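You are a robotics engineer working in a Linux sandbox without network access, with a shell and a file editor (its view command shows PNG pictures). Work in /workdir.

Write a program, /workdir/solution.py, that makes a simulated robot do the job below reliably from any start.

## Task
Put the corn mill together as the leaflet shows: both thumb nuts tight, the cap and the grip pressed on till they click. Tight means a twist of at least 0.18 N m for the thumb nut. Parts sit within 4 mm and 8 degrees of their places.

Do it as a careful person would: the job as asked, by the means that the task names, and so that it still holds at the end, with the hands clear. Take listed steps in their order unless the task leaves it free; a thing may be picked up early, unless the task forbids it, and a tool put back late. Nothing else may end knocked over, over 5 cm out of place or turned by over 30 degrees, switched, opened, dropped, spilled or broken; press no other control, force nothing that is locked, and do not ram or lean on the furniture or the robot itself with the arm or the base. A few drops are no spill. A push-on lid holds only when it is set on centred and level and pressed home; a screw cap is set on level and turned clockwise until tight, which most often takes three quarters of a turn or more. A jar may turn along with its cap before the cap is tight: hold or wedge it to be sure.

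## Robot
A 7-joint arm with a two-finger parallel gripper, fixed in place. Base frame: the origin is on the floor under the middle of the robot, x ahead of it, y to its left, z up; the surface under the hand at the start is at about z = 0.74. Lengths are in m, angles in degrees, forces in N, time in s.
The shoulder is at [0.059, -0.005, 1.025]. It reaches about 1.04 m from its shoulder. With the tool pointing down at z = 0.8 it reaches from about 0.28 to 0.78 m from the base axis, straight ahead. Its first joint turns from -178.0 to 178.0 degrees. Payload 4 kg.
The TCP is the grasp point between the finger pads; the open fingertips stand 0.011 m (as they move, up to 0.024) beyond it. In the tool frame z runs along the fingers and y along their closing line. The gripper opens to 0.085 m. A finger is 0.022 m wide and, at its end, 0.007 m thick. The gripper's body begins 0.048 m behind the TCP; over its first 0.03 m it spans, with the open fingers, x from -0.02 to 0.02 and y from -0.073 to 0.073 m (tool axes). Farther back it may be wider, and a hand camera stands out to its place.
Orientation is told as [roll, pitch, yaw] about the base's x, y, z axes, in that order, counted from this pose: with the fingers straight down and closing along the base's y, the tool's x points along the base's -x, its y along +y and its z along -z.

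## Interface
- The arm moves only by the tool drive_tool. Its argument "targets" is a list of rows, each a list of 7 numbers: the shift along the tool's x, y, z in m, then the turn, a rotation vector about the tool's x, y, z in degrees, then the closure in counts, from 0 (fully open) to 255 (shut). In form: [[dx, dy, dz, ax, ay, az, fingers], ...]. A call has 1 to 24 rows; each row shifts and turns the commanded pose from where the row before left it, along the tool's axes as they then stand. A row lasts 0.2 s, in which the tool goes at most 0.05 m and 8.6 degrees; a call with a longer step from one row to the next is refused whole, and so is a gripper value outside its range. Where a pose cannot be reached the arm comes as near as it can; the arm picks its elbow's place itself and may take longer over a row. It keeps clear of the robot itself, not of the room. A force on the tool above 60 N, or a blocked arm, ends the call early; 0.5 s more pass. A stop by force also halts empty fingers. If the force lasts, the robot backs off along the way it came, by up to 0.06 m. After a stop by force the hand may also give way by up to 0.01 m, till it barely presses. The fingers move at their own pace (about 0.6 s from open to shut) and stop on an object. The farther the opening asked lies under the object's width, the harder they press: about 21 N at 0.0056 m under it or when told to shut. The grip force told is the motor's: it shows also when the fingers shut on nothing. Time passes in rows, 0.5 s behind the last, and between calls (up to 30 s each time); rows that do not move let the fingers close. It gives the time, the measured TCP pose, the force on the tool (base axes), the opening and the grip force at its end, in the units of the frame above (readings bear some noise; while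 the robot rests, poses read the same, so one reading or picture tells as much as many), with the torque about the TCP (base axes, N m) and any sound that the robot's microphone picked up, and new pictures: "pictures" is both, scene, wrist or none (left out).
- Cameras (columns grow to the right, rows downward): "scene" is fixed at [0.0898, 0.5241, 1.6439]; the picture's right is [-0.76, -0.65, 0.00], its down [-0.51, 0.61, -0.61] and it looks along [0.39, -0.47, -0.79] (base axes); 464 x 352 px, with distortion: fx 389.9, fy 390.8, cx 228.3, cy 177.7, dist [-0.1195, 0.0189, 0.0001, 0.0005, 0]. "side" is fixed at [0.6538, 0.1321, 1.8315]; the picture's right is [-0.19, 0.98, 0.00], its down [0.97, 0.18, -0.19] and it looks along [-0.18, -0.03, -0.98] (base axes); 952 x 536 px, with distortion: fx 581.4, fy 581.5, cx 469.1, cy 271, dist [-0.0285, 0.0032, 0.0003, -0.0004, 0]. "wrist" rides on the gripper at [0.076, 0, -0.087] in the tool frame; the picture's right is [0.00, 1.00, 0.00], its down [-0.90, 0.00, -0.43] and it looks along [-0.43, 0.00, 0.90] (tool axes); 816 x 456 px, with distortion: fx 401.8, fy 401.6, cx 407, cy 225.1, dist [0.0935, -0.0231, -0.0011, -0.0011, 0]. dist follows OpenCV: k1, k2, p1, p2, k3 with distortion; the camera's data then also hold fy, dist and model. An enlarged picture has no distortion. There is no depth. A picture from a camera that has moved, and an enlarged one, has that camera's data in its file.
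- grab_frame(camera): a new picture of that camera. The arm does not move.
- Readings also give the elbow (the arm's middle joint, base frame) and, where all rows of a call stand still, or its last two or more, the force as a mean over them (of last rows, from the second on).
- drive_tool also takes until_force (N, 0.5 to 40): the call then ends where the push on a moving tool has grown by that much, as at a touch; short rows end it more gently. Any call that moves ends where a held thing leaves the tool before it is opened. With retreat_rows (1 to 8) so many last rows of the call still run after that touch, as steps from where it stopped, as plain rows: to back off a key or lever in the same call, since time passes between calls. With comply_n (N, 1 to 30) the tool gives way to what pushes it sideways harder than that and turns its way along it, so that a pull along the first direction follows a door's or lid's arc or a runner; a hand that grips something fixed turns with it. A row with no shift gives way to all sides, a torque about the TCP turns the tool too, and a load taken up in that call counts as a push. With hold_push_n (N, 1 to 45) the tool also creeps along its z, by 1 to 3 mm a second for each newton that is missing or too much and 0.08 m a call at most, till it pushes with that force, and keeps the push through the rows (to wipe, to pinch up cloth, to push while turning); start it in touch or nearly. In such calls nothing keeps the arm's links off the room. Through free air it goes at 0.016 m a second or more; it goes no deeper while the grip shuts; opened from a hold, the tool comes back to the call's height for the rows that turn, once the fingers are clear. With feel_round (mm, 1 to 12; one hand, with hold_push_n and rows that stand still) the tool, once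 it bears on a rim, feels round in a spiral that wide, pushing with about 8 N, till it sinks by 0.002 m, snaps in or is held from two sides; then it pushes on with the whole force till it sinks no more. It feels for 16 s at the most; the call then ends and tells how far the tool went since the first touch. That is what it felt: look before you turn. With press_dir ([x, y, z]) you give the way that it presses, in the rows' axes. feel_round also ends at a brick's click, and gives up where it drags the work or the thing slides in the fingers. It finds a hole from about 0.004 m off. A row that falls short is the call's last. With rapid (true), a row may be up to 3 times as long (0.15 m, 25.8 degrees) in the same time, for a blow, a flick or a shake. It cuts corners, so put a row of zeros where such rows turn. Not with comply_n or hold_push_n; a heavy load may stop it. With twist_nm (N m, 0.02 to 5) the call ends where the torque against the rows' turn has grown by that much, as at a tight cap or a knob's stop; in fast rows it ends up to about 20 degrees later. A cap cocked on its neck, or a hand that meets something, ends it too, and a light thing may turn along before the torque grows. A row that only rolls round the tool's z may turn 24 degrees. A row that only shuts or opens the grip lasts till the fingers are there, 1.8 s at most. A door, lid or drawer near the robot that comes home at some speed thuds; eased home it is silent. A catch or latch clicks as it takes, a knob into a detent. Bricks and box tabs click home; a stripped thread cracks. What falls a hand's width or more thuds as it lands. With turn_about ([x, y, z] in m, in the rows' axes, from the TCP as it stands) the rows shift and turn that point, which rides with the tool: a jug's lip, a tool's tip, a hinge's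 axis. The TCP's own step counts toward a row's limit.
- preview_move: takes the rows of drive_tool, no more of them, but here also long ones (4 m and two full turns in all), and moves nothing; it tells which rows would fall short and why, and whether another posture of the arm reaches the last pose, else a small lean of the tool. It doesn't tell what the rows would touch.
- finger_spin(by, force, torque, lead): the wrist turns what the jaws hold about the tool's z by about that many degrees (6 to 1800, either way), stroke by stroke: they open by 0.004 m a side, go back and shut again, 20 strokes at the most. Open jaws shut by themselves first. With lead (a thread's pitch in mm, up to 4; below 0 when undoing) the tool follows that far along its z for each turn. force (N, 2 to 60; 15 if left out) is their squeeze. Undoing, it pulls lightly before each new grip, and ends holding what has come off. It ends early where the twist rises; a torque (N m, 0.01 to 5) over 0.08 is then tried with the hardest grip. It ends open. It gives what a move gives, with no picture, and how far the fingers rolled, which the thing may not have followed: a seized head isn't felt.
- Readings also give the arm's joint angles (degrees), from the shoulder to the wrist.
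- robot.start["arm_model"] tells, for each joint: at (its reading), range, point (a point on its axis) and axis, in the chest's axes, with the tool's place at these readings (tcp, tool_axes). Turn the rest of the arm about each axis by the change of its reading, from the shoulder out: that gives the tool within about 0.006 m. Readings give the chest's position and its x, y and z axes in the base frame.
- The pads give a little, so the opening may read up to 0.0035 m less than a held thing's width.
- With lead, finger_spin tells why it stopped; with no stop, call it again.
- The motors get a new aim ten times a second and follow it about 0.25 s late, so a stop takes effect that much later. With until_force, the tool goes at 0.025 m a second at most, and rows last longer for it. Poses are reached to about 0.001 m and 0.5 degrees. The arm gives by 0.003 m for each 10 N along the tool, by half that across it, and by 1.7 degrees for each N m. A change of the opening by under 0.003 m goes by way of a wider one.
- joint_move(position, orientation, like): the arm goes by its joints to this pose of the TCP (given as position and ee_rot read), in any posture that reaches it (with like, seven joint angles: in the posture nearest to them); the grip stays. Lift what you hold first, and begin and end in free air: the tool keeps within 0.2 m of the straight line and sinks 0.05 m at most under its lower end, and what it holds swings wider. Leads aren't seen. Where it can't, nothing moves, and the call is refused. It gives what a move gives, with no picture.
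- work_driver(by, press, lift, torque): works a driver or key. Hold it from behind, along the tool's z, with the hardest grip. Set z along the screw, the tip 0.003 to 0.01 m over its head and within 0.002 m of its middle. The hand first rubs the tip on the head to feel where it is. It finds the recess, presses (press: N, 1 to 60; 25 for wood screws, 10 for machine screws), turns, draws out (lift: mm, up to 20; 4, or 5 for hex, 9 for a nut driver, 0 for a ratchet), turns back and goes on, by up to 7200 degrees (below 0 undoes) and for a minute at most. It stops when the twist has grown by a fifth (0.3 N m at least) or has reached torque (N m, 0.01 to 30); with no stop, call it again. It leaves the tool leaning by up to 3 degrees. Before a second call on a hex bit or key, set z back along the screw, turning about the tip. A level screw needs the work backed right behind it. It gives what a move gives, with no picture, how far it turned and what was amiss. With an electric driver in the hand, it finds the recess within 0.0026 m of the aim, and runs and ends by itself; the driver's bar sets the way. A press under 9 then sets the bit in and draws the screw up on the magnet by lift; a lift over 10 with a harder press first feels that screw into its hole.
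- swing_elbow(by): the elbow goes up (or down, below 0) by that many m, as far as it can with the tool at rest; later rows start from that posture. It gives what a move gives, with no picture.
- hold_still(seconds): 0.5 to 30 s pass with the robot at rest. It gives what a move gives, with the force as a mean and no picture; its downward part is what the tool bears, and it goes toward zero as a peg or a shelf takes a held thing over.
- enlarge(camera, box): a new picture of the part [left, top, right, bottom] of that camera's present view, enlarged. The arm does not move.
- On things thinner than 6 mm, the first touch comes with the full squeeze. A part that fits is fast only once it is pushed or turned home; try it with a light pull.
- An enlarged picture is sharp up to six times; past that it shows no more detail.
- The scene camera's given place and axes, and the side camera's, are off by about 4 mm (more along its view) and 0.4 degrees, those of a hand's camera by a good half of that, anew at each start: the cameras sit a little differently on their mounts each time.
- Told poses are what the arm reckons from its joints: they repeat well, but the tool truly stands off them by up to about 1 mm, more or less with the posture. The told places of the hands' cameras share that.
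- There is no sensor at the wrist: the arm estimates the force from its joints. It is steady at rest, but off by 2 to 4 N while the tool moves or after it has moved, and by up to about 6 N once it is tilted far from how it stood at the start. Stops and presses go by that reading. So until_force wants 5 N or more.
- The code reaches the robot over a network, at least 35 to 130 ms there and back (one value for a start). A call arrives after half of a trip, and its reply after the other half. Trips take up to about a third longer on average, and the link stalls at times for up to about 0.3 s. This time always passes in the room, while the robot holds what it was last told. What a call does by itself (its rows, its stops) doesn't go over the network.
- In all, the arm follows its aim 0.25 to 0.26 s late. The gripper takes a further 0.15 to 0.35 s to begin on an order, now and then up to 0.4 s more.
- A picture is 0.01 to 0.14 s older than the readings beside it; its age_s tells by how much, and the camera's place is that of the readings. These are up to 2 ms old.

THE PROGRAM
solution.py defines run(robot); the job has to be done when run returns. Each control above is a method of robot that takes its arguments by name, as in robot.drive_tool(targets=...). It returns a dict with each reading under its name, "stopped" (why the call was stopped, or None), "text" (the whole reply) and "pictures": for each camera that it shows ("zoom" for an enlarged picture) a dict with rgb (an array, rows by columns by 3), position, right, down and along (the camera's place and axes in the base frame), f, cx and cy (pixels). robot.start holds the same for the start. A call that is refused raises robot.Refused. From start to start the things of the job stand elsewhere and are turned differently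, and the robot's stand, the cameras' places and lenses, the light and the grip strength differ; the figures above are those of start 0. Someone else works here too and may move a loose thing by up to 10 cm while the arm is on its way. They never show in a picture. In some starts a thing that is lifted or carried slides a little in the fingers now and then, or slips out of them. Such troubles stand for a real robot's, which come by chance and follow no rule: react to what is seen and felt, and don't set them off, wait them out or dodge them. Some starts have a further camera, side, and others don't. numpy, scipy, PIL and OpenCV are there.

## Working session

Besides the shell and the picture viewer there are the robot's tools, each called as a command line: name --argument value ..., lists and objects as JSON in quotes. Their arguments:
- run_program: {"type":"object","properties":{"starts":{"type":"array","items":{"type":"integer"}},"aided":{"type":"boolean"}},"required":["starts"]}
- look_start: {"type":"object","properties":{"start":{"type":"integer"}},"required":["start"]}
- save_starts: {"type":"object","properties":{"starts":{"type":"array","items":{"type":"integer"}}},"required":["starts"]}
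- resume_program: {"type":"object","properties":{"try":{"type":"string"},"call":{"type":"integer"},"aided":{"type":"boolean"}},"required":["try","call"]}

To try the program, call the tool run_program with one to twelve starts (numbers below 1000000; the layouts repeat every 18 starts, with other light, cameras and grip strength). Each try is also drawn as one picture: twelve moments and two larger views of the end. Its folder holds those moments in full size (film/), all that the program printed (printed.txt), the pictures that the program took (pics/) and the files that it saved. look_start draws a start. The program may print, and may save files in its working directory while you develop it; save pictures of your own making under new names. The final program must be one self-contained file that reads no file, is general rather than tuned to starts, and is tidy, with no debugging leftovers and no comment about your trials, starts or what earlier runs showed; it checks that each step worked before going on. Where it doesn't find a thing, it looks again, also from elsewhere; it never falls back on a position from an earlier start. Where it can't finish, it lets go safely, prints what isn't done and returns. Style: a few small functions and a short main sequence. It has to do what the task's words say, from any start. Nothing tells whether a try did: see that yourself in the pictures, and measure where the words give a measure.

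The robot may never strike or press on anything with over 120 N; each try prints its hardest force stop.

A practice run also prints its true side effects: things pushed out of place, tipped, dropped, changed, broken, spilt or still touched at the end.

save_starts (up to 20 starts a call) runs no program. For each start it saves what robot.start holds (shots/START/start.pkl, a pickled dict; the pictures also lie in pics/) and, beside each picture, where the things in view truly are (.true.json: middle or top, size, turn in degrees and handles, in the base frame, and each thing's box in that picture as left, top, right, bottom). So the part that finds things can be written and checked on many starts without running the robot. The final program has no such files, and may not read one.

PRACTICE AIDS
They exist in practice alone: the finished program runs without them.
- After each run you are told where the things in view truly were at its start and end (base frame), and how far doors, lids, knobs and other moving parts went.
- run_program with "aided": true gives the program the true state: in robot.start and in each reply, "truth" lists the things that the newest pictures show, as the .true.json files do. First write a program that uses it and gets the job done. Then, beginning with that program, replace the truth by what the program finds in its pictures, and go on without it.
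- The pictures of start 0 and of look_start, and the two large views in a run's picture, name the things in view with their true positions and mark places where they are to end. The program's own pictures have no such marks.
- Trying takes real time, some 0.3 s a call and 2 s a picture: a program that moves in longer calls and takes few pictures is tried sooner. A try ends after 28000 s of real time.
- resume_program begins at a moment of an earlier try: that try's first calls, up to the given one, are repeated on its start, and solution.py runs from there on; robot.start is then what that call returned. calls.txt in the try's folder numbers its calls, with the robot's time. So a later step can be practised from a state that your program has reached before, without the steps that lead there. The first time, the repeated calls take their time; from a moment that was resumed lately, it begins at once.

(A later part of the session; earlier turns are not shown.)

run_program --starts '[169,172,176,187,190,194]'

```text
start 169: the program ran to its end; ended at 585 s after 379 calls; force stops 0; side effects: none; picture: runs/033_start169/film.png
truly, at the start (base frame, m): mill body middle [0.655, -0.194, 0.825], turned -91.0 degrees; meal drawer middle [0.462, -0.041, 0.769], turned 83.0 degrees; burr ring middle [0.553, 0.117, 0.765], turned 166.0 degrees; burr spindle middle [0.483, -0.143, 0.803], turned 140.0 degrees; copper hopper middle [0.674, 0.164, 0.778], turned -22.0 degrees; bridge bar middle [0.416, -0.504, 0.745], turned 120.0 degrees; mill crank middle [0.475, -0.275, 0.761], turned 116.0 degrees; thumb nut middle [0.535, -0.559, 0.759], turned 117.0 degrees; thumb nut middle [0.64, -0.348, 0.759], turned 62.0 degrees; spindle cap middle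 [0.525, -0.364, 0.761], turned -20.0 degrees; crank grip middle [0.603, -0.523, 0.773], turned 37.0 degrees; hopper board middle [0.604, 0.068, 0.746], turned -89.0 degrees; mill leaflet middle [0.885, -0.209, 0.873], turned -91.0 degrees
truly, at the end (base frame, m): mill body middle [0.655, -0.194, 0.825], turned -91.0 degrees; meal drawer middle [0.561, -0.009, 0.772], turned 89.0 degrees; burr ring middle [0.553, 0.117, 0.765], turned 166.0 degrees; burr spindle middle [0.377, -0.33, 0.803], turned 90.0 degrees; copper hopper middle [0.674, 0.164, 0.778], turned -22.0 degrees; bridge bar middle [0.416, -0.504, 0.745], turned 120.0 degrees; mill crank middle [0.372, -0.212, 0.755], turned 149.0 degrees; thumb nut middle [0.535, -0.559, 0.759], turned 117.0 degrees; thumb nut middle [0.64, -0.348, 0.759], turned 62.0 degrees; spindle cap middle [0.525, -0.364, 0.761], turned -20.0 degrees; crank grip middle [0.603, -0.523, 0.773], turned 37.0 degrees; hopper board middle [0.604, 0.068, 0.746], turned -89.0 degrees; mill leaflet middle [0.885, -0.209, 0.873], turned -91.0 degrees
the drawer does not go into its opening; the drawer does not go into its opening; the drawer does not go into its opening; the drawer does not go into its opening;

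start 172: the program ran to its end; ended at 270 s after 121 calls; force stops 0; side effects: none; picture: runs/033_start172/film.png
truly, at the start (base frame, m): mill body middle [0.443, -0.083, 0.825], turned 173.0 degrees; meal drawer middle [0.712, 0.025, 0.768], turned 25.0 degrees; burr ring middle [0.451, 0.15, 0.753], turned -94.0 degrees; burr spindle middle [0.527, 0.225, 0.815], turned -54.0 degrees; copper hopper middle [0.705, 0.28, 0.778], turned 20.0 degrees; bridge bar middle [0.616, -0.371, 0.757], turned 54.0 degrees; mill crank middle [0.609, -0.075, 0.755], turned -82.0 degrees; thumb nut middle [0.747, -0.375, 0.75], turned -23.0 degrees; thumb nut middle [0.753, -0.301, 0.75], turned -96.0 degrees; spindle cap middle [0.537, -0.468, 0.761], turned -111.0 degrees; crank grip middle [0.451, -0.44, 0.754], turned 89.0 degrees; crank board middle [0.613, -0.364, 0.746], turned -95.0 degrees
truly, at the end (base frame, m): mill body middle [0.443, -0.083, 0.825], turned 173.0 degrees; meal drawer middle [0.448, -0.059, 0.774], turned 173.0 degrees; burr ring middle [0.391, 0.201, 0.753], turned -91.0 degrees; burr spindle middle [0.527, 0.225, 0.815], turned -54.0 degrees; copper hopper middle [0.705, 0.28, 0.778], turned 20.0 degrees; bridge bar middle [0.616, -0.371, 0.757], turned 54.0 degrees; mill crank middle [0.609, -0.075, 0.755], turned -82.0 degrees; thumb nut middle [0.747, -0.375, 0.75], turned -23.0 degrees; thumb nut middle [0.753, -0.301, 0.75], turned -96.0 degrees; spindle cap middle [0.537, -0.468, 0.761], turned -111.0 degrees; crank grip middle [0.451, -0.44, 0.754], turned 89.0 degrees; hopper board middle [0.621, 0.178, 0.746], turned -90.0 degrees; mill leaflet middle [0.884, -0.075, 0.873], turned -89.0 degrees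; crank board middle [0.613, -0.364, 0.746], turned -95.0 degrees
[71] TWISTED in travel True [-26.6, 6.1, -60.9, 118.5, 9.2, 35.9, 114.9] [0. 0. 1.]; ok;

start 176: the program ran to its end; ended at 307 s after 160 calls; force stops 0; side effects: none; picture: runs/033_start176/film.png
truly, at the start (base frame, m): mill body middle [0.692, 0.024, 0.825], turned -88.0 degrees; meal drawer middle [0.743, 0.237, 0.772], turned 128.0 degrees; burr ring middle [0.48, 0.237, 0.753], turned -48.0 degrees; burr spindle middle [0.545, 0.143, 0.803], turned 170.0 degrees; copper hopper middle [0.771, 0.408, 0.772], turned 138.0 degrees; bridge bar middle [0.73, -0.205, 0.757], turned -137.0 degrees; mill crank middle [0.536, -0.076, 0.755], turned 13.0 degrees; thumb nut middle [0.522, -0.003, 0.747], turned 84.0 degrees; thumb nut middle [0.623, -0.287, 0.759], turned 39.0 degrees; spindle cap middle [0.502, -0.192, 0.749], turned -4.0 degrees; crank grip middle [0.701, -0.1, 0.773], turned 80.0 degrees; crank board middle [0.665, -0.21, 0.746], turned -90.0 degrees
truly, at the end (base frame, m): mill body middle [0.692, 0.024, 0.825], turned -88.0 degrees; meal drawer middle [0.667, 0.023, 0.774], turned -88.0 degrees; burr ring middle [0.48, 0.237, 0.753], turned -48.0 degrees; burr spindle middle [0.545, 0.143, 0.803], turned 170.0 degrees; copper hopper middle [0.771, 0.408, 0.772], turned 138.0 degrees; bridge bar middle [0.73, -0.205, 0.757], turned -137.0 degrees; mill crank middle [0.536, -0.076, 0.755], turned 13.0 degrees; thumb nut middle [0.508, -0.302, 0.747], turned -49.0 degrees; thumb nut middle [0.623, -0.287, 0.759], turned 39.0 degrees; spindle cap middle [0.502, -0.192, 0.749], turned -4.0 degrees; crank grip middle [0.701, -0.1, 0.773],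 turned 80.0 degrees; crank board middle [0.665, -0.21, 0.746], turned -90.0 degrees; hopper board middle [0.632, 0.312, 0.746], turned -78.0 degrees; mill leaflet middle [0.923, 0.008, 0.873], turned -89.0 degrees
the nut is not where it was; ok;

start 187: the program ran to its end; ended at 299 s after 171 calls; force stops 0; side effects: none; picture: runs/033_start187/film.png
truly, at the start (base frame, m): mill body middle [0.655, -0.194, 0.825], turned -91.0 degrees; meal drawer middle [0.462, -0.041, 0.769], turned 83.0 degrees; burr ring middle [0.553, 0.117, 0.765], turned 166.0 degrees; burr spindle middle [0.483, -0.143, 0.803], turned 140.0 degrees; copper hopper middle [0.674, 0.164, 0.778], turned -22.0 degrees; bridge bar middle [0.416, -0.504, 0.745], turned 120.0 degrees; mill crank middle [0.475, -0.275, 0.761], turned 116.0 degrees; thumb nut middle [0.535, -0.559, 0.759], turned 117.0 degrees; thumb nut middle [0.64, -0.348, 0.759], turned 62.0 degrees; spindle cap middle [0.525, -0.364, 0.761], turned -20.0 degrees; crank grip middle [0.603, -0.523, 0.773], turned 37.0 degrees
truly, at the end (base frame, m): mill body middle [0.655, -0.194, 0.825], turned -91.0 degrees; meal drawer middle [0.63, -0.193, 0.774], turned -91.0 degrees; burr ring middle [0.553, 0.117, 0.765], turned 166.0 degrees; burr spindle middle [0.379, -0.331, 0.803], turned 89.0 degrees; copper hopper middle [0.674, 0.164, 0.778], turned -22.0 degrees; bridge bar middle [0.416, -0.504, 0.745], turned 120.0 degrees; mill crank middle [0.376, -0.212, 0.755], turned 150.0 degrees; thumb nut middle [0.535, -0.559, 0.759], turned 117.0 degrees; thumb nut middle [0.64, -0.348, 0.759], turned 62.0 degrees; spindle cap middle [0.525, -0.364, 0.761], turned -20.0 degrees; crank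 grip middle [0.603, -0.523, 0.773], turned 37.0 degrees; crank board middle [0.629, -0.439, 0.746], turned -91.0 degrees; hopper board middle [0.604, 0.068, 0.746], turned -89.0 degrees; mill leaflet middle [0.885, -0.209, 0.873], turned -91.0 degrees
ok;

start 190: the program ran to its end; ended at 270 s after 119 calls; force stops 0; side effects: none; picture: runs/033_start190/film.png
truly, at the start (base frame, m): mill body middle [0.443, -0.083, 0.825], turned 173.0 degrees; meal drawer middle [0.712, 0.025, 0.768], turned 25.0 degrees; burr ring middle [0.451, 0.15, 0.753], turned -94.0 degrees; burr spindle middle [0.527, 0.225, 0.815], turned -54.0 degrees; copper hopper middle [0.705, 0.28, 0.778], turned 20.0 degrees; bridge bar middle [0.616, -0.371, 0.757], turned 54.0 degrees; mill crank middle [0.609, -0.075, 0.755], turned -82.0 degrees; thumb nut middle [0.747, -0.375, 0.75], turned -23.0 degrees; thumb nut middle [0.753, -0.301, 0.75], turned -96.0 degrees; spindle cap middle [0.537, -0.468, 0.761], turned -111.0 degrees; crank grip middle [0.451, -0.44, 0.754], turned 89.0 degrees; hopper board middle [0.621, 0.178, 0.746], turned -90.0 degrees
truly, at the end (base frame, m): mill body middle [0.443, -0.083, 0.825], turned 173.0 degrees; meal drawer middle [0.446, -0.058, 0.774], turned 173.0 degrees; burr ring middle [0.451, 0.15, 0.753], turned -94.0 degrees; burr spindle middle [0.527, 0.225, 0.815], turned -54.0 degrees; copper hopper middle [0.705, 0.28, 0.778], turned 20.0 degrees; bridge bar middle [0.616, -0.371, 0.757], turned 54.0 degrees; mill crank middle [0.609, -0.075, 0.755], turned -82.0 degrees; thumb nut middle [0.747, -0.375, 0.75], turned -23.0 degrees; thumb nut middle [0.753, -0.301, 0.75], turned -96.0 degrees; spindle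 cap middle [0.537, -0.468, 0.761], turned -111.0 degrees; crank grip middle [0.451, -0.44, 0.754], turned 89.0 degrees; hopper board middle [0.621, 0.178, 0.746], turned -90.0 degrees; mill leaflet middle [0.884, -0.075, 0.873], turned -89.0 degrees; crank board middle [0.613, -0.364, 0.746], turned -95.0 degrees
ok;

start 194: the program ran to its end; ended at 381 s after 194 calls; force stops 0; side effects: none; picture: runs/033_start194/film.png
truly, at the start (base frame, m): mill body middle [0.692, 0.024, 0.825], turned -88.0 degrees; meal drawer middle [0.743, 0.237, 0.772], turned 128.0 degrees; burr ring middle [0.48, 0.237, 0.753], turned -48.0 degrees; burr spindle middle [0.545, 0.143, 0.803], turned 170.0 degrees; copper hopper middle [0.771, 0.408, 0.772], turned 138.0 degrees; bridge bar middle [0.73, -0.205, 0.757], turned -137.0 degrees; mill crank middle [0.536, -0.076, 0.755], turned 13.0 degrees; thumb nut middle [0.522, -0.003, 0.747], turned 84.0 degrees; thumb nut middle [0.623, -0.287, 0.759], turned 39.0 degrees; spindle cap middle [0.502, -0.192, 0.749], turned -4.0 degrees; crank grip middle [0.701, -0.1, 0.773], turned 80.0 degrees; crank board middle [0.665, -0.21, 0.746], turned -90.0 degrees
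truly, at the end (base frame, m): mill body middle [0.692, 0.024, 0.825], turned -88.0 degrees; meal drawer middle [0.667, 0.024, 0.774], turned -88.0 degrees; burr ring middle [0.48, 0.237, 0.753], turned -48.0 degrees; burr spindle middle [0.545, 0.143, 0.803], turned 170.0 degrees; copper hopper middle [0.771, 0.408, 0.772], turned 138.0 degrees; bridge bar middle [0.73, -0.205, 0.757], turned -137.0 degrees; mill crank middle [0.536, -0.076, 0.755], turned 13.0 degrees; thumb nut middle [0.507, -0.302, 0.747], turned 69.0 degrees; thumb nut middle [0.623, -0.287, 0.759], turned 39.0 degrees; spindle cap middle [0.502, -0.192, 0.749], turned -4.0 degrees; crank grip middle [0.701, -0.1, 0.773], turned 80.0 degrees; crank board middle [0.665, -0.21, 0.746], turned -90.0 degrees; hopper board middle [0.632, 0.312, 0.746], turned -78.0 degrees; mill leaflet middle [0.923, 0.008, 0.873], turned -89.0 degrees
the drawer does not go into its opening; ok;
```

```bash
cd /workdir; for s in 169 194 172; do echo == $s; grep -A400 "pick drawer" runs/033_start$s/log.txt | grep -E "pick drawer| hold| in |pushed|TROUBLE|drv|mill" | cut -c1-150 | head -52; done
```

```text
== 169
[217] pick drawer cost 0.8 lean -12 seen 0.69/0.63 [-0.7 -0.2  0.1]
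[235]  hold 0.61 0.61 w 56.5 [-0.1 -0.1 -1. ] [-0.3  1.7  0.2]
[235]  mill [ 658.2 -193.7  741. ] yaw -91.02 tilt 0.14 slip [-0.1 -1.3  0. ] [-1.7  0.3 -0.1]
[237]    drv False end [  0.1 -41.3   3.7] rot [-0.2  0.1 -0.2] f [-0.9 -1.5 -0.3] tq [ 0.15 -0.14  0.14] w 56.5
[238]    drv False end [  0.3 -41.    5. ] rot [-0.2  0.1 -0.2] f [ 0.7  1.1 -1.4] tq [-0.22  0.03  0.13] w 56.5
[239]    drv False end [  0.3 -40.7  -0.4] rot [-0.1  0.1 -0.2] f [-1.2 -1.2 -1.4] tq [ 0.12 -0.24  0.12] w 56.5
[240]    drv True end [ -1.1 -33.8  -0.2] rot [-0.2  0.2 -0.2] f [-1.4 -3.5 -1.2] tq [ 0.2  -0.14  0.1 ] w 56.5
[241]    drv True end [ -0.5 -33.8  -0.1] rot [-0.2  0.1 -0.2] f [-0.3 -2.3 -1.3] tq [0.02 0.   0.12] w 56.5
[241]  in [ -0.8 -54.8  -1.9]
[242]    drv False end [  1.4 -47.3   1.9] rot [-0.1  0.1 -0.3] f [ 0.2 -0.8 -1.1] tq [-0.09  0.13  0.02] w 56.5
[242] TROUBLE the drawer does not go into its opening
[252]  hold 0.56 0.56 w 56.5 [ 0.1  0.1 -0.2] [ 0.  -0.2  0. ]
[300] mill 0.74 at [ 0.6578 -0.1937  0.7413] -91.1 [np.float64(0.62), 0]
[315] pick drawer cost 0.9 lean -12 seen 0.67/0.63 [ 0.   0.  -0.5]
[330]  hold 0.60 0.60 w 56.5 [-1.1 -0.2 -0.8] [-0.2  1.3  0.3]
[330]  mill [ 657.8 -193.7  741.3] yaw -91.10 tilt 0.14 slip [ 0.2 -0.   0.3] [-1.3  0.2 -0.3]
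[331]    drv False end [ -0.1 -40.3   5.5] rot [ 0.1  0.  -0.2] f [-0.   0.3 -1.6] tq [-0.21  0.03  0.18] w 56.5
[332]    drv False end [  0.5 -41.4   5.2] rot [ 0.1  0.1 -0.1] f [-0.3 -0.6 -2.2] tq [-0.11 -0.03  0.17] w 56.5
[333]    drv False end [ -0.2 -40.4   5.1] rot [ 0.1  0.  -0.2] f [ 0.8  0.3 -0.5] tq [-0.21  0.11  0.18] w 56.5
[334]    drv False end [ -0.  -42.3   4.9] rot [ 0.1  0.1 -0.1] f [-1.  -0.9  0.2] tq [-0.04 -0.06  0.16] w 56.5
[334]    drv False end [ -0.2 -40.6   4.6] rot [ 0.1  0.1 -0.1] f [ 0.4 -0.8 -0.3] tq [0.07 0.08 0.23] w 56.5
[335]    drv False end [  0.3 -40.9   5.4] rot [ 0.1  0.  -0.1] f [ 0.2 -3.3 -0.2] tq [0.33 0.03 0.21] w 56.5
[336]    drv False end [  0.2 -40.6   0.2] rot [ 0.1  0.  -0.2] f [-0.7 -0.3 -1.6] tq [-0.06 -0.17  0.12] w 56.5
[337]    drv True end [ -0.1 -33.8   0.1] rot [ 0.1  0.1 -0.1] f [-0.9 -1.8 -0.5] tq [-0.04 -0.19 -0.02] w 56.5
[338]    drv True end [  0.1 -33.8  -0. ] rot [ 0.1  0.  -0.2] f [ 1.3 -0.9 -2.3] tq [-0.12  0.1   0.04] w 56.5
[338]  in [ -0.1 -54.8  -2.1]
[340]    drv False end [  0.8 -47.4   2. ] rot [ 0.2  0.  -0.2] f [-1.6 -0.4 -1.4] tq [-0.08 -0.31  0.06] w 56.5
[340] TROUBLE the drawer does not go into its opening
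[349]  hold 0.56 0.56 w 56.5 [-0.1  0.2  0.4] [-0.  -0.2  0. ]
[410] mill 0.74 at [ 0.6579 -0.194   0.7414] -91.1 [np.float64(0.62), 0]
[424] pick drawer cost 0.9 lean -12 seen 0.68/0.63 [-0.6 -0.1 -0.4]
[444]  hold 0.63 0.63 w 56.1 [-0.7 -0.2 -1.3] [0.  0.9 0.3]
[444]  mill [ 657.9 -194.   741.4] yaw -91.10 tilt 0.16 slip [ 0.3 -0.2  0.9] [-0.9  0.  -0.3]
[445]    drv False end [ -0.3 -40.7   4.5] rot [-0.2 -0.1 -0.2] f [-0.7  0.8  1.1] tq [-0.13 -0.12  0.15] w 56.1
[446]    drv False end [ -0.4 -40.7   4.8] rot [-0.2 -0.1 -0.2] f [-0.3 -0.1  0.4] tq [-0.01 -0.07  0.16] w 56.1
[447]    drv False end [  0.7 -41.5   5.9] rot [-0.2 -0.2 -0.2] f [-1.1 -1.  -0.1] tq [ 0.13 -0.15  0.12] w 56.1
[447]    drv False end [ -0.4 -40.7   4.4] rot [-0.2 -0.1 -0.2] f [-1.8 -2.3 -1.3] tq [ 0.33 -0.28  0.1 ] w 56.1
[448]    drv False end [ -0.3 -40.6   4.6] rot [-0.2 -0.1 -0.2] f [-1.9 -2.1 -1.1] tq [ 0.27 -0.3   0.12] w 56.1
[449]    drv False end [  0.7 -41.1   5.6] rot [-0.2 -0.2 -0.2] f [-0.9  0.1 -0.7] tq [-0.1  -0.09  0.1 ] w 56.1
[450]    drv False end [  0.7 -41.    0.6] rot [-0.1 -0.1 -0.3] f [-0.7 -0.5  2. ] tq [-0.09 -0.09  0.16] w 56.1
[451]    drv True end [  1.2 -34.2   0.4] rot [-0.2 -0.2 -0.3] f [-0.8 -0.6 -1.5] tq [-0.2  -0.13 -0.03] w 56.1
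[452]    drv True end [  0.4 -34.3   0.3] rot [-0.2  0.  -0.1] f [-1.5 -1.7 -0.1] tq [-0.16 -0.23  0.14] w 56.1
[452]  in [  0.3 -55.3  -1.5]
[453]    drv False end [ -0.  -46.7   1.8] rot [-0.1  0.  -0.1] f [ 1.7 -0.1 -0.1] tq [-0.15  0.25  0.25] w 56.1
[453] TROUBLE the drawer does not go into its opening
[462]  hold 0.55 0.57 w 56.1 [-0.1  0.2  0.3] [-0.   0.  -0.1]
[517] mill 0.74 at [ 0.6581 -0.1941  0.7414] -91.1 [np.float64(0.61), 0]
[532] pick drawer cost 0.9 lean -12 seen 0.68/0.63 [-0.3  0.1 -0.4]
[552]  hold 0.62 0.62 w 56.1 [-1.  -0.2 -1. ] [-0.1  1.2  0.2]
[552]  mill [ 658.1 -194.1  741.4] yaw -91.10 tilt 0.19 slip [ 0.2 -0.1  0.4] [-1.2  0.1 -0.1]
[554]    drv False end [ -0.8 -41.3   4.8] rot [ 0.   0.2 -0.1] f [-1.3  0.1  0.9] tq [-0.08 -0.18  0.21] w 56.1
[555]    drv False end [  0.2 -40.7   5.5] rot [ 0.   0.2 -0.2] f [-2.1 -0.4 -0.5] tq [ 0.04 -0.36  0.12] w 56.1
== 194
[213] pick drawer cost 2.4 lean 12 seen 0.60/0.59 [ 0.1  0.  -0.3]
[236]  hold 0.39 0.57 w 55.9 [-0.7  1.1  1.4] [ 3.7 -2.  -0.1]
[236]  mill [692.5  24.  739.5] yaw -87.72 tilt 0.08 slip [-1.1 -2.4 -2.2] [-2.   3.6 -0.6]
[248]    drv False end [  0.1 -41.    5.5] rot [ 0.4  0.1 -0.1] f [0.  1.1 0.4] tq [-0.23 -0.18  0.12] w 55.9
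[249]    drv False end [ -0.2 -40.8   5. ] rot [ 0.2 -0.1 -0.1] f [-0.4 -0.5  1.1] tq [ 0.09 -0.24  0.16] w 55.9
[250]    drv False end [ -0.2 -41.    4.8] rot [ 0.3 -0.1 -0.1] f [-1.5  0.6 -0.3] tq [-0.07 -0.29  0.16] w 55.9
[250]    drv False end [  0.4 -41.9   4.6] rot [ 0.1 -0.1 -0.1] f [-1.2 -0.1  0.2] tq [ 0.01 -0.1   0.27] w 55.9
[251]    drv False end [ -0.2 -40.6   4.6] rot [ 0.1 -0.2 -0.1] f [-1.   0.5 -0. ] tq [-0.06 -0.2   0.25] w 55.9
[252]    drv False end [ -0.3 -40.8   5.2] rot [ 0.1 -0.2 -0.1] f [-2.3  0.9 -1. ] tq [-0.03 -0.34  0.26] w 55.9
[253]    drv False end [ -0.  -41.2   0.6] rot [ 0.3 -0.1 -0.1] f [-0.6  0.   1.3] tq [-0.12 -0.11  0.21] w 55.9
[254]    drv True end [  0.5 -36.2  -1.1] rot [-0.2 -0.2 -0.2] f [ 1.  -0.1 -0.3] tq [-0.02 -0.02  0.09] w 55.9
[256]    drv True end [  0.4 -35.9  -0.8] rot [-0.5 -0.1 -0.2] f [-0.  -0.8 -0.3] tq [ 0.04 -0.03  0.12] w 55.9
[256]  in [  0.2 -56.9  -2.2]
[257]    drv False end [ -0.5 -46.8   1.8] rot [-0.   0.2  0.2] f [-0.7  1.2 -1. ] tq [-0.18  0.02  0.08] w 55.9
[257] TROUBLE the drawer does not go into its opening
[264]  hold 0.37 0.58 w 55.9 [-1.9 -1.1  0.9] [-3.9  5.7  0.4]
[324] mill 0.68 at [0.6923 0.0237 0.7398] -87.8 [np.float64(0.61), 0]
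[337] pick drawer cost 0.2 lean 0 seen 0.59/0.59 [-0.  -0.7  0.5]
[351]  hold 0.56 0.56 w 55.9 [0.2 0.2 1.2] [ 0.1 -0.8 -0.1]
[351]  mill [692.3  23.7 739.8] yaw -87.84 tilt 0.14 slip [ 0.1 -0.3 -1.6] [-0.8  0.1  0.1]
[353]    drv False end [  0.5 -41.    5.1] rot [ 0.1  0.  -0.2] f [-0.9  0.5  1. ] tq [-0.09 -0.16  0.21] w 55.9
[354]    drv False end [ -0.8 -40.7   5.2] rot [ 0.1  0.  -0.3] f [-0.5  0.9  0.3] tq [-0.13 -0.01  0.17] w 55.9
[354]    drv False end [  1.  -41.    4.9] rot [ 0.1  0.  -0.3] f [-0.9 -0.1 -0.4] tq [ 0.   -0.2   0.05] w 55.9
[355]    drv False end [ -0.3 -41.8   4.6] rot [ 0.1  0.  -0.2] f [-0.7  0.2 -0.3] tq [-0.04 -0.17 -0.02] w 55.9
[356]    drv False end [  0.2 -40.1   5.8] rot [ 0.1  0.  -0.2] f [-0.  -0.1 -0.6] tq [-0.04 -0.11 -0.04] w 55.9
[357]    drv False end [ -0.4 -41.6   4.3] rot [ 0.1  0.  -0.2] f [ 0.2  0.5 -0.9] tq [-0.13 -0.06 -0.  ] w 55.9
[358]    drv False end [ -0.2 -41.    0.6] rot [ 0.4  0.  -0.3] f [-0.3  0.5  1. ] tq [-0.13 -0.12  0.1 ] w 55.9
[359]    drv False end [ -0.2 -27.1  -0.1] rot [ 0.2  0.  -0.3] f [ 0.   0.6 -0.2] tq [-0.18 -0.11  0.25] w 55.9
[362]    drv False end [ 0.  20.   1.1] rot [ 0.1  0.  -0.3] f [-1.5 -2.5  0.8] tq [ 0.19 -0.2   0.1 ] w 55.9
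[362]  in [-0.3 -1.  -1. ]
[378]  pushed -1.2
== 172
[218] pick drawer cost 0.3 lean 0 seen 0.64/0.66 [-1.3  0.8  0.4]
[238]  hold 0.66 0.66 w 55.9 [ 0.8 -0.  -0.6] [-0.2 -1.2  0.2]
[238]  mill [443.5 -83.3 739.8] yaw 172.48 tilt 0.02 slip [-0.   0.   1.3] [ 1.2  0.2 -0.2]
[240]    drv False end [  0.5 -39.8   4.8] rot [ 0.1 -0.1  0.2] f [-0.7 -0.2  1.7] tq [-0.07  0.07  0.23] w 55.9
[241]    drv False end [  0.  -41.4   4.9] rot [ 0.2 -0.1  0.3] f [-0.9  0.2  1.6] tq [-0.19 -0.07  0.27] w 55.9
[242]    drv False end [  0.2 -41.3   5.5] rot [ 0.2 -0.1  0.2] f [-1.2  0.2  1.5] tq [-0.16  0.01  0.07] w 55.9
[242]    drv False end [ -0.6 -40.4   5.2] rot [ 0.1 -0.1  0.2] f [-1.   0.5  1.4] tq [-0.34 -0.03  0.08] w 55.9
[243]    drv False end [  0.1 -41.4   4.9] rot [ 0.2 -0.1  0.3] f [-1.2  0.4  1.1] tq [-0.06 -0.13  0.14] w 55.9
[244]    drv False end [  0.2 -41.3   5.1] rot [ 0.2 -0.1  0.2] f [-1.3  0.3  1.2] tq [-0.04 -0.2   0.1 ] w 55.9
[245]    drv False end [  0.1 -41.8   1. ] rot [ 0.2 -0.1  0.1] f [ 0.8 -2.1  5.6] tq [ 0.04 -0.15 -0.02] w 55.9
[247]    drv False end [ -0.1 -27.9   0.5] rot [ 0.1 -0.1  0.2] f [-0.2 -3.4  3.9] tq [ 0.25 -0.24  0.  ] w 55.9
[250]    drv True end [0.5 8.7 1.4] rot [ 0.  -0.1  0.1] f [-1.3  0.1  2.2] tq [ 0.05 -0.02 -0.12] w 55.9
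[251]    drv False end [-1.2 17.9  1.4] rot [-0.2 -0.1  0.1] f [-0.  -3.7  4.3] tq [ 0.15 -0.42 -0.1 ] w 55.9
[251]  in [-1.1 -3.1 -0.4]
[267]  pushed -0.7
```

```bash
cd /workdir; cat my/ed.py; grep -n "drawer" src/20_parts.py src/35_search.py src/55_look.py src/37_heap.py | head; sed -n 140,215p src/20_parts.py
```

```text
def sub(f,a,b,n=1):
    f=f if '/' in f else __import__('glob').glob(f'/workdir/src/{f}*.py')[0]
    s=open(f).read(); assert s.count(a)>=1,(f,a); open(f,'w').write(s.replace(a,b) if n==0 else s.replace(a,b,n))
def span(f,a,b,new):
    """replace from the start of a up to (not including) b"""
    f=f if '/' in f else __import__('glob').glob(f'/workdir/src/{f}*.py')[0]
    s=open(f).read(); i=s.index(a); j=s.index(b,i+1) if b else len(s); open(f,'w').write(s[:i]+new+s[j:])
src/20_parts.py:152:        self.good = 0.38 if name in ("spindle", "drawer") else 0.5
src/20_parts.py:189:    drawer, bar = all_round(grasps(56, 4, 40, (-30, 0), 8, 20, both=True), (-30, 0, 22)), edgewise(10, 12, 22)
src/20_parts.py:191:        drawer += grasps(3.6, 20, 40, spot, 8, 16, 6, True, (22, 28))
src/20_parts.py:192:    drawer = turned(drawer + edgewise(40, 28, -25), turn(Z, 90))
src/20_parts.py:202:    return [Thing("drawer", DRAWER, "wood", 360, [*tipped(Y, 90, -90, 180), turn(X, -90)], drawer, (0, -26, 12),
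src/55_look.py:222:    """Above zero if the drawer's opening shows where it would with the mill at T, below zero if a wall does."""


class Thing:
    """A thing on the table: T is its pose if known, and score how well it matched in a close look."""

    def __init__(self, name, shape, tint, period=360, rests=(), grasps=(), home=(0, 0, 0), entry=(0,), lean=0,
                 rocks=()):
        """period is the turn about its z that changes nothing, rests are the other ways it can lie, and rocks
        the ways from which it settles upright. home is a part's place on the mill, entry the heights over it at
        which the part meets a close fit, and lean how far the hand may lean while putting it there."""
        self.name, self.shape, self.tint, self.period, self.rests = name, shape, tint, period, [np.eye(3), *rests]
        self.grasps, self.rocks, self.roll = sorted(grasps, key=lambda g: g.cost), rocks, 44 if rocks else 30
        self.good = 0.38 if name in ("spindle", "drawer") else 0.5
        self.home, self.entry, self.lean = pose(np.array(home) * MM), np.array(entry) * MM, lean
        self.T, self.score, self.mounted, self.misses, self.fell = None, None, False, [], None

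    @property
    def middle(self):
        return apply(self.T, self.shape.middle)

    def alike(self, T):
        """The poses that look like T; for a round thing that leans, one of them has its y level."""
        if self.period < 90 and 2 < tilt_of(T) < 178:
            T = T @ pose(R=turn(Z, heading(T[2, :2])))
        return [T @ pose(R=turn(Z, a)) for a in range(0, 360, self.period)]

    def levelled(self, T):
        """The turn in which it lies on a level that is nearest to the one of T."""
        ups = [A[:3, :3] @ R[2] for A in self.alike(T) for R in self.rests]
        return swing(min(ups, key=lambda up: between(up, Z)), Z) @ T[:3, :3]

    def resting(self, R, spot, level):
        """Its pose when it lies turned by R on a level, with its middle over the spot."""
        return pose(np.r_[(spot - R @ self.shape.middle)[:2], level - (self.shape.hull @ R[2]).min()], R)


def tipped(axis, *angles):
    return [turn(axis, a) for a in angles]


def edgewise(thickness, half, x):
    """Grasps across the thickness of a part that lies on either of its long sides."""
    found = grasps(thickness, -half, half, (x, 0), 9, 9, both=True)
    return [Grasp(pose(thickness / 2 * MM * Z) @ g.T, g.width, 90, g.cost)
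            for a in (90, -90) for g in turned(found, turn(X, a))]


def mill_parts():
    """The loose parts, in the leaflet's order."""
    drawer, bar = all_round(grasps(56, 4, 40, (-30, 0), 8, 20, both=True), (-30, 0, 22)), edgewise(10, 12, 22)
    for spot in itertools.product((-15, 20), (-26, 26)):
        drawer += grasps(3.6, 20, 40, spot, 8, 16, 6, True, (22, 28))
    drawer = turned(drawer + edgewise(40, 28, -25), turn(Z, 90))
    for x in (0, 22, -22, 40, -40):
        across = grasps(24, 0, 10, (x, 0), 9, 7, abs(x) / 40, True)
        bar += across + askew(across, (x, 0))
    crank = all_round(grasps(24, 0, 14, (0, 0), 9, 10, both=True), (0, 0, 7)) + edgewise(10, 6.6, 32) \
        + all_round(grasps(13.2, 0, 10, (32, 0), 9, 7, 1.0, True), (32, 0, 5)) \
        + turned(grasps(7, 12, 29, (0, -CRANK_ARM), wanted=14, cost=6, both=True), turn(Z, 90))
    hopper = grasps(4.6, 40, 52, (0, 48.3), wanted=10, both=True) \
        + turned(grasps(64.6, 0, 16, wanted=10), turn(Y, 180), (0, 0, 8), 180)
    nut = all_round(grasps(28, 5, 15, wanted=10), (0, 0, 10))
    return [Thing("drawer", DRAWER, "wood", 360, [*tipped(Y, 90, -90, 180), turn(X, -90)], drawer, (0, -26, 12),
                  (0,), 35, tipped(Y, 48, -48)),
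            Thing("ring", RING, "grey", 15, tipped(Y, 90), grasps(55, 1, 25), (0, 0, 82), (10,), 35),
            Thing("spindle", SPINDLE, "grey", 15, tipped(Y, 97),
                  grasps(12, 45, 98, wanted=28, tips=range(50, 90, 6)), (0, 0, 82), (25.5,), 24),
            Thing("hopper", HOPPER, "copper", 15, tipped(Y, 65, 180), hopper, (0, 0, 92), (116, 16), 35),
            Thing("bar", BAR, "red", 180, tipped(X, 90), bar, (0, 0, 152.4), (55.5, 19), 35, tipped(X, 52)),
            *(Thing("nut", NUT, "brass", 15, tipped(Y, 90, 180), nut, (x, 0, 162.4), (9,), 0) for x in (-POST, POST)),
            Thing("crank", CRANK, "grey", 360, [*tipped(X, 90, -90), *tipped(Y, -171, -90)], crank, (0, 0, 181),
                  (27,), 35, tipped(X, 48, -48)),
            Thing("cap", CAP, "brass", 15, tipped(Y, 90), grasps(22, 0, 13, wanted=9), (0, 0, 198.8), (9,), 0),
            Thing("grip", GRIP, "brown", 15, tipped(Y, 84),
                  grasps(30, 27, 36, wanted=8, tips=range(10, 30, 3)), (CRANK_ARM, 0, 191), (20,), 24)]
```

```bash
cd /workdir; ls runs/033_start169/pics | grep zoom.png | sort -n | tr '\n' ' '; python3 - <<'EOF'
import cv2
a=cv2.imread('runs/032_start169/pics/259_zoom.png'); print(a.shape)
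cv2.imwrite('my/m.png',cv2.resize(a[0:330,250:650],None,fx=3,fy=3,interpolation=cv2.INTER_CUBIC))
EOF
```

```text
004_zoom.png 006_zoom.png 008_zoom.png 011_zoom.png 013_zoom.png 015_zoom.png 018_zoom.png 024_zoom.png 030_zoom.png 034_zoom.png 037_zoom.png 039_zoom.png 042_zoom.png 044_zoom.png 047_zoom.png 049_zoom.png 052_zoom.png 054_zoom.png 057_zoom.png 059_zoom.png 063_zoom.png 065_zoom.png 068_zoom.png 070_zoom.png 073_zoom.png 075_zoom.png 078_zoom.png 080_zoom.png 082_zoom.png 085_zoom.png 088_zoom.png 108_zoom.png 121_zoom.png 125_zoom.png 133_zoom.png 146_zoom.png 151_zoom.png 165_zoom.png 170_zoom.png 173_zoom.png 178_zoom.png 191_zoom.png 197_zoom.png 199_zoom.png 201_zoom.png 203_zoom.png 205_zoom.png 207_zoom.png 210_zoom.png 213_zoom.png 218_zoom.png 226_zoom.png 234_zoom.png 243_zoom.png 245_zoom.png 251_zoom.png 264_zoom.png 269_zoom.png 272_zoom.png 274_zoom.png 276_zoom.png 278_zoom.png 280_zoom.png 282_zoom.png 285_zoom.png 291_zoom.png 298_zoom.png 313_zoom.png 322_zoom.png 325_zoom.png 330_zoom.png 340_zoom.png 345_zoom.png 347_zoom.png 349_zoom.png 351_zoom.png 353_zoom.png 355_zoom.png 358_zoom.png 361_zoom.png 366_zoom.png 373_zoom.png 390_zoom.png 399_zoom.png 401_zoom.png 407_zoom.png 419_zoom.png (453, 816, 3)
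```

View /workdir/my/m.png

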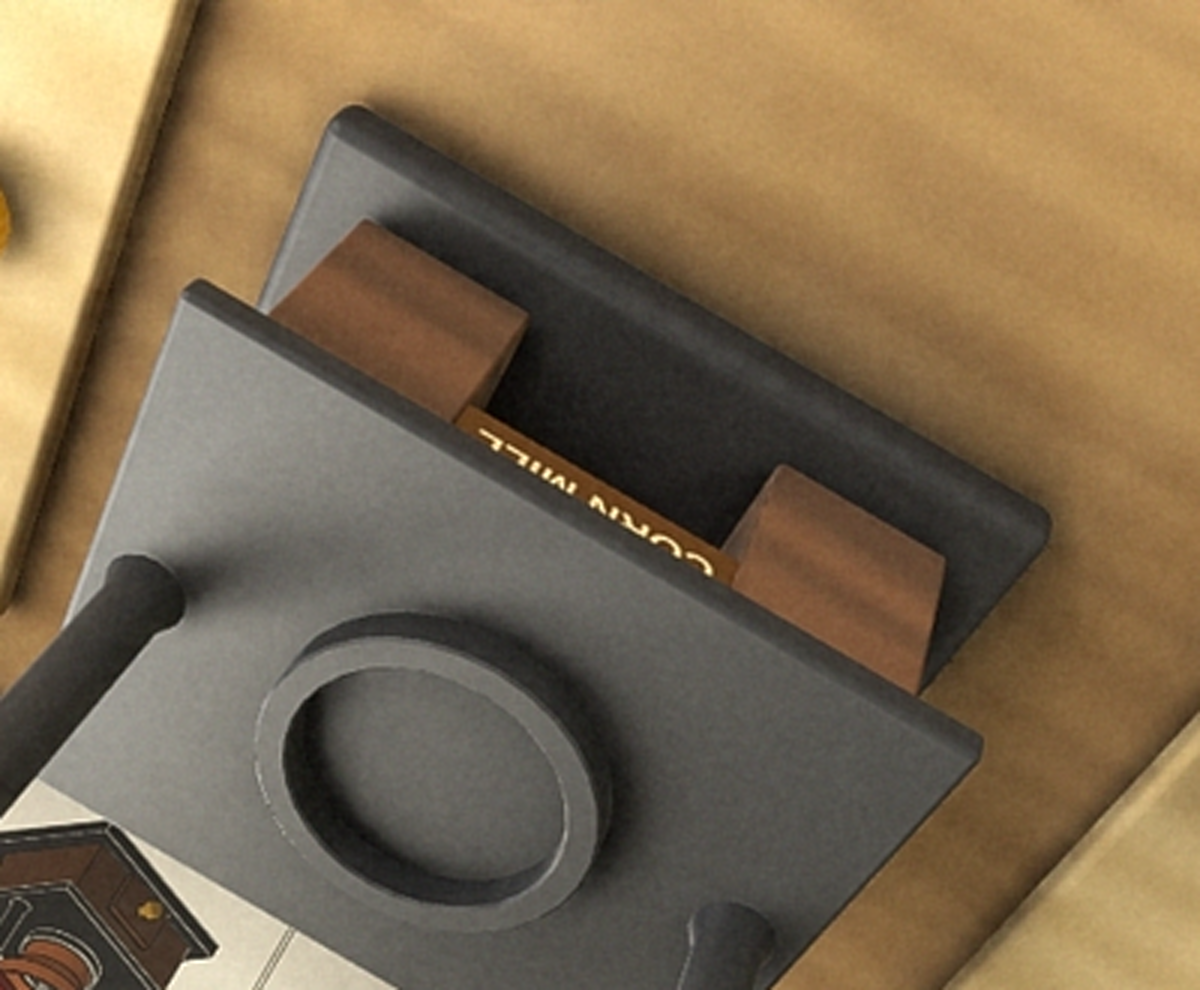

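```bash
cd /workdir; for s in 169 187 172 194; do echo == $s; head -16 runs/033_start$s/log.txt | cut -c1-170; done; grep -h "^\[[0-9]*\] mill 0" runs/028_start*/log.txt | head -30; sed -n 1,40p src/55_look.py >/dev/null; grep -n "def " src/55_look.py
```

```text
== 169
[10] == drawer cpu 2 q [43.0, -1.2, 8.1, 90.9, 0.0, 57.8, 0.4]
[68] mill 0.73 at [ 0.6582 -0.1937  0.741 ] 89.0 [0, np.float64(0.6)]
[74] inspect spindle: spindle 0.55 at [ 0.484 -0.143  0.74 ] tilt 0
[79] inspect crank: crank 0.61 at [ 0.501 -0.317  0.751] tilt 11
[88] inspect cap: cap 0.86 at [ 0.526 -0.364  0.752] tilt 0
[96] inspect nut: nut 0.84 at [ 0.642 -0.348  0.752] tilt 0
[102] inspect grip: grip 0.87 at [ 0.604 -0.524  0.752] tilt 0
[111] inspect nut: nut 0.82 at [ 0.536 -0.56   0.752] tilt 0
[118] inspect bar: bar 0.87 at [ 0.417 -0.505  0.74 ] tilt 0
[125] inspect drawer: drawer 0.63 at [ 0.466 -0.041  0.748] tilt 9
[134] inspect ring: ring 0.77 at [0.555 0.118 0.752] tilt 0
[140] inspect hopper: hopper 0.93 at [0.676 0.166 0.752] tilt 0
[140] room: tow 0 blocking ['spindle', 'crank']
[147] pick spindle cost 0.3 lean 0 seen 0.59/0.55 [0.5 0.5 0. ]
[166]  hold 0.69 0.69 w 12.0 [-0.1 -0.1  0.2] [-0.1  0.3 -0. ]
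[174]  down [-0.   0.5 -0.1]
== 187
[10] == drawer cpu 2 q [28.9, -0.9, -5.7, 90.7, -0.6, 57.7, 0.8]
[65] mill 0.70 at [ 0.6555 -0.194   0.7396] 88.8 [0, np.float64(0.6)]
[73] inspect spindle: spindle 0.60 at [ 0.483 -0.143  0.74 ] tilt 0
[78] inspect crank: crank 0.69 at [ 0.499 -0.317  0.75 ] tilt 10
[87] inspect cap: cap 0.87 at [ 0.524 -0.364  0.752] tilt 0
[95] inspect nut: nut 0.88 at [ 0.64  -0.348  0.752] tilt 0
[101] inspect grip: grip 0.85 at [ 0.602 -0.523  0.752] tilt 0
[120] inspect nut: nut 0.86 at [ 0.535 -0.559  0.752] tilt 0
[127] inspect bar: bar 0.94 at [ 0.415 -0.504  0.74 ] tilt 0
[140] inspect drawer: drawer 0.54 at [ 0.466 -0.041  0.748] tilt 9
[152] inspect ring: ring 0.73 at [0.553 0.117 0.752] tilt 0
[164] inspect hopper: hopper 0.89 at [0.675 0.164 0.752] tilt 0
[164] room: tow 0 blocking ['spindle', 'crank']
[176] pick spindle cost 0.3 lean 0 seen 0.62/0.60 [ 0.3  0.1 -0. ]
[192]  hold 0.72 0.72 w 12.1 [-0.8 -0.   0.3] [0.2 0.1 0. ]
[198]  down [ 0.2 -0.2 -0.5]
== 172
[10] == drawer cpu 2 q [39.2, -1.2, 4.4, 91.1, -0.1, 57.6, -0.1]
[62] mill 0.69 at [ 0.4435 -0.0833  0.7398] 172.5 [np.float64(0.43), np.float64(-0.31)]
[71] TWISTED in travel True [-26.6, 6.1, -60.9, 118.5, 9.2, 35.9, 114.9] [0. 0. 1.]
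[87] inspect spindle: spindle 0.57 at [0.528 0.224 0.752] tilt 0
[102] inspect ring: ring 0.77 at [0.452 0.15  0.74 ] tilt 0
[116] inspect crank: crank 0.74 at [ 0.603 -0.028  0.74 ] tilt 0
[129] inspect drawer: drawer 0.66 at [0.714 0.028 0.747] tilt 9
[142] inspect nut: nut 0.88 at [ 0.75  -0.3    0.745] tilt 31
[158] inspect bar: bar 0.96 at [ 0.617 -0.371  0.752] tilt 0
[170] inspect grip: grip 0.71 at [ 0.473 -0.442  0.752] tilt 84
[182] inspect cap: cap 0.85 at [ 0.538 -0.469  0.752] tilt 0
[195] inspect nut: nut 0.84 at [ 0.745 -0.375  0.744] tilt 30
[209] inspect hopper: hopper 0.89 at [0.706 0.28  0.752] tilt 0
[209] room: tow 0 blocking []
[218] pick drawer cost 0.3 lean 0 seen 0.64/0.66 [-1.3  0.8  0.4]
[238]  hold 0.66 0.66 w 55.9 [ 0.8 -0.  -0.6] [-0.2 -1.2  0.2]
== 194
[9] == drawer cpu 2 q [27.2, -1.0, -7.6, 90.8, -0.1, 57.5, -0.1]
[62] mill 0.69 at [0.6925 0.024  0.7395] 92.3 [0, np.float64(0.48)]
[68] inspect spindle: spindle 0.53 at [0.546 0.143 0.74 ] tilt 0
[75] inspect grip: grip 0.82 at [ 0.701 -0.1    0.752] tilt 0
[84] inspect bar: bar 0.86 at [ 0.73  -0.205  0.752] tilt 2
[90] inspect nut: nut 0.86 at [ 0.623 -0.286  0.752] tilt 0
[98] inspect cap: cap 0.90 at [ 0.502 -0.192  0.74 ] tilt 0
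[108] inspect crank: crank 0.68 at [ 0.49  -0.087  0.74 ] tilt 0
[122] inspect nut: nut 0.83 at [ 0.522 -0.003  0.74 ] tilt 0
[134] inspect ring: ring 0.73 at [0.479 0.237 0.74 ] tilt 0
[145] inspect drawer: drawer 0.59 at [0.744 0.237 0.752] tilt 0
[160] inspect hopper: hopper 0.85 at [0.767 0.408 0.746] tilt 12
[160] room: tow 0 blocking ['nut']
[167] pick nut cost 0.1 lean 0 seen 0.80/0.83 [0.4 0.  0.1]
[182]  hold 0.93 0.93 w 27.6 [ 0.1 -0.1 -0.3] [-0.1 -0.4 -0. ]
[191]  down [ 0.  -0.1 -0.1]
[69] mill 0.71 at [0.6362 0.1072 0.7398] 92.9 [0, np.float64(0.51)]
[61] mill 0.62 at [0.6615 0.1369 0.7393] 148.3 [0, np.float64(0.71)]
[240] mill 0.60 at [0.6263 0.1294 0.7392] -36.7 [np.float64(0.66), 0]
[65] mill 0.74 at [0.67   0.0101 0.7403] 80.7 [0, np.float64(-0.33)]
[257] mill 0.75 at [0.574  0.0078 0.74  ] 81.7 [0, np.float64(-0.34)]
[64] mill 0.70 at [ 0.5509 -0.4252  0.7395] 47.2 [0, np.float64(0.56)]
[64] mill 0.67 at [0.6431 0.0546 0.7404] 17.0 [np.float64(0.84), np.float64(-0.35)]
[222] mill 0.66 at [0.6083 0.0531 0.7404] 16.6 [np.float64(0.88), np.float64(-0.37)]
[74] mill 0.72 at [ 0.4186 -0.3707  0.7397] 60.0 [0, np.float64(0.63)]
[66] mill 0.70 at [ 0.6104 -0.0185  0.7397] 89.7 [0, np.float64(0.57)]
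[59] mill 0.62 at [ 0.4437 -0.083   0.7394] 172.6 [np.float64(0.27), np.float64(-0.34)]
[71] mill 0.73 at [0.6489 0.1107 0.7388] 99.6 [0, np.float64(-0.37)]
[231] mill 0.71 at [0.5549 0.0905 0.7395] 100.2 [0, np.float64(-0.39)]
[455] mill 0.71 at [0.5526 0.0909 0.7391] 100.4 [0, np.float64(-0.4)]
[65] mill 0.73 at [ 0.5766 -0.4342  0.7392] 66.7 [0, np.float64(0.67)]
[322] mill 0.75 at [ 0.5369 -0.3939  0.7393] -112.9 [np.float64(0.64), 0]
[1917] mill 0.76 at [ 0.5371 -0.3936  0.7396] -112.9 [0, 0]
[62] mill 0.70 at [ 0.6246 -0.0262  0.739 ] 87.8 [0, np.float64(0.49)]
[62] mill 0.72 at [0.6457 0.0746 0.7394] 92.5 [0, np.float64(0.73)]
12:def level_under(bench, points):
22:def levels_near(bench, spot, reach=0.012):
26:def leanings(bench, thing, T):
39:def showing(thing, T, views):
45:def refit(bench, thing, T, views):
51:def likeliest(bench, survey, thing):
71:def locate(bench, views):
89:def guesses(bench, thing, T, middle):
102:def overturned(bench, thing, T):
104:    def course(R):
113:def steady(bench, thing, T, supports):
123:def best_fit(bench, thing, starts, views):
129:    def judged(start, reaches):
136:    def evidence(found):
154:def look_at(bench, points, distance, wish, margin=0.025):
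170:def two_looks(bench, part, T, distance=0.33):
176:    def hidden(along):
181:    def look(wish):
188:def inspect(bench, part):
207:def rummage(bench, part, middle):
221:def openness(bench, T, views):
236:def inspect_mill(bench):
240:        def wish(R):
258:def forget_moved(bench, views):
267:def look_closer(bench, views, before):
281:def search(bench, wanted):
306:def calibrate(bench):
```

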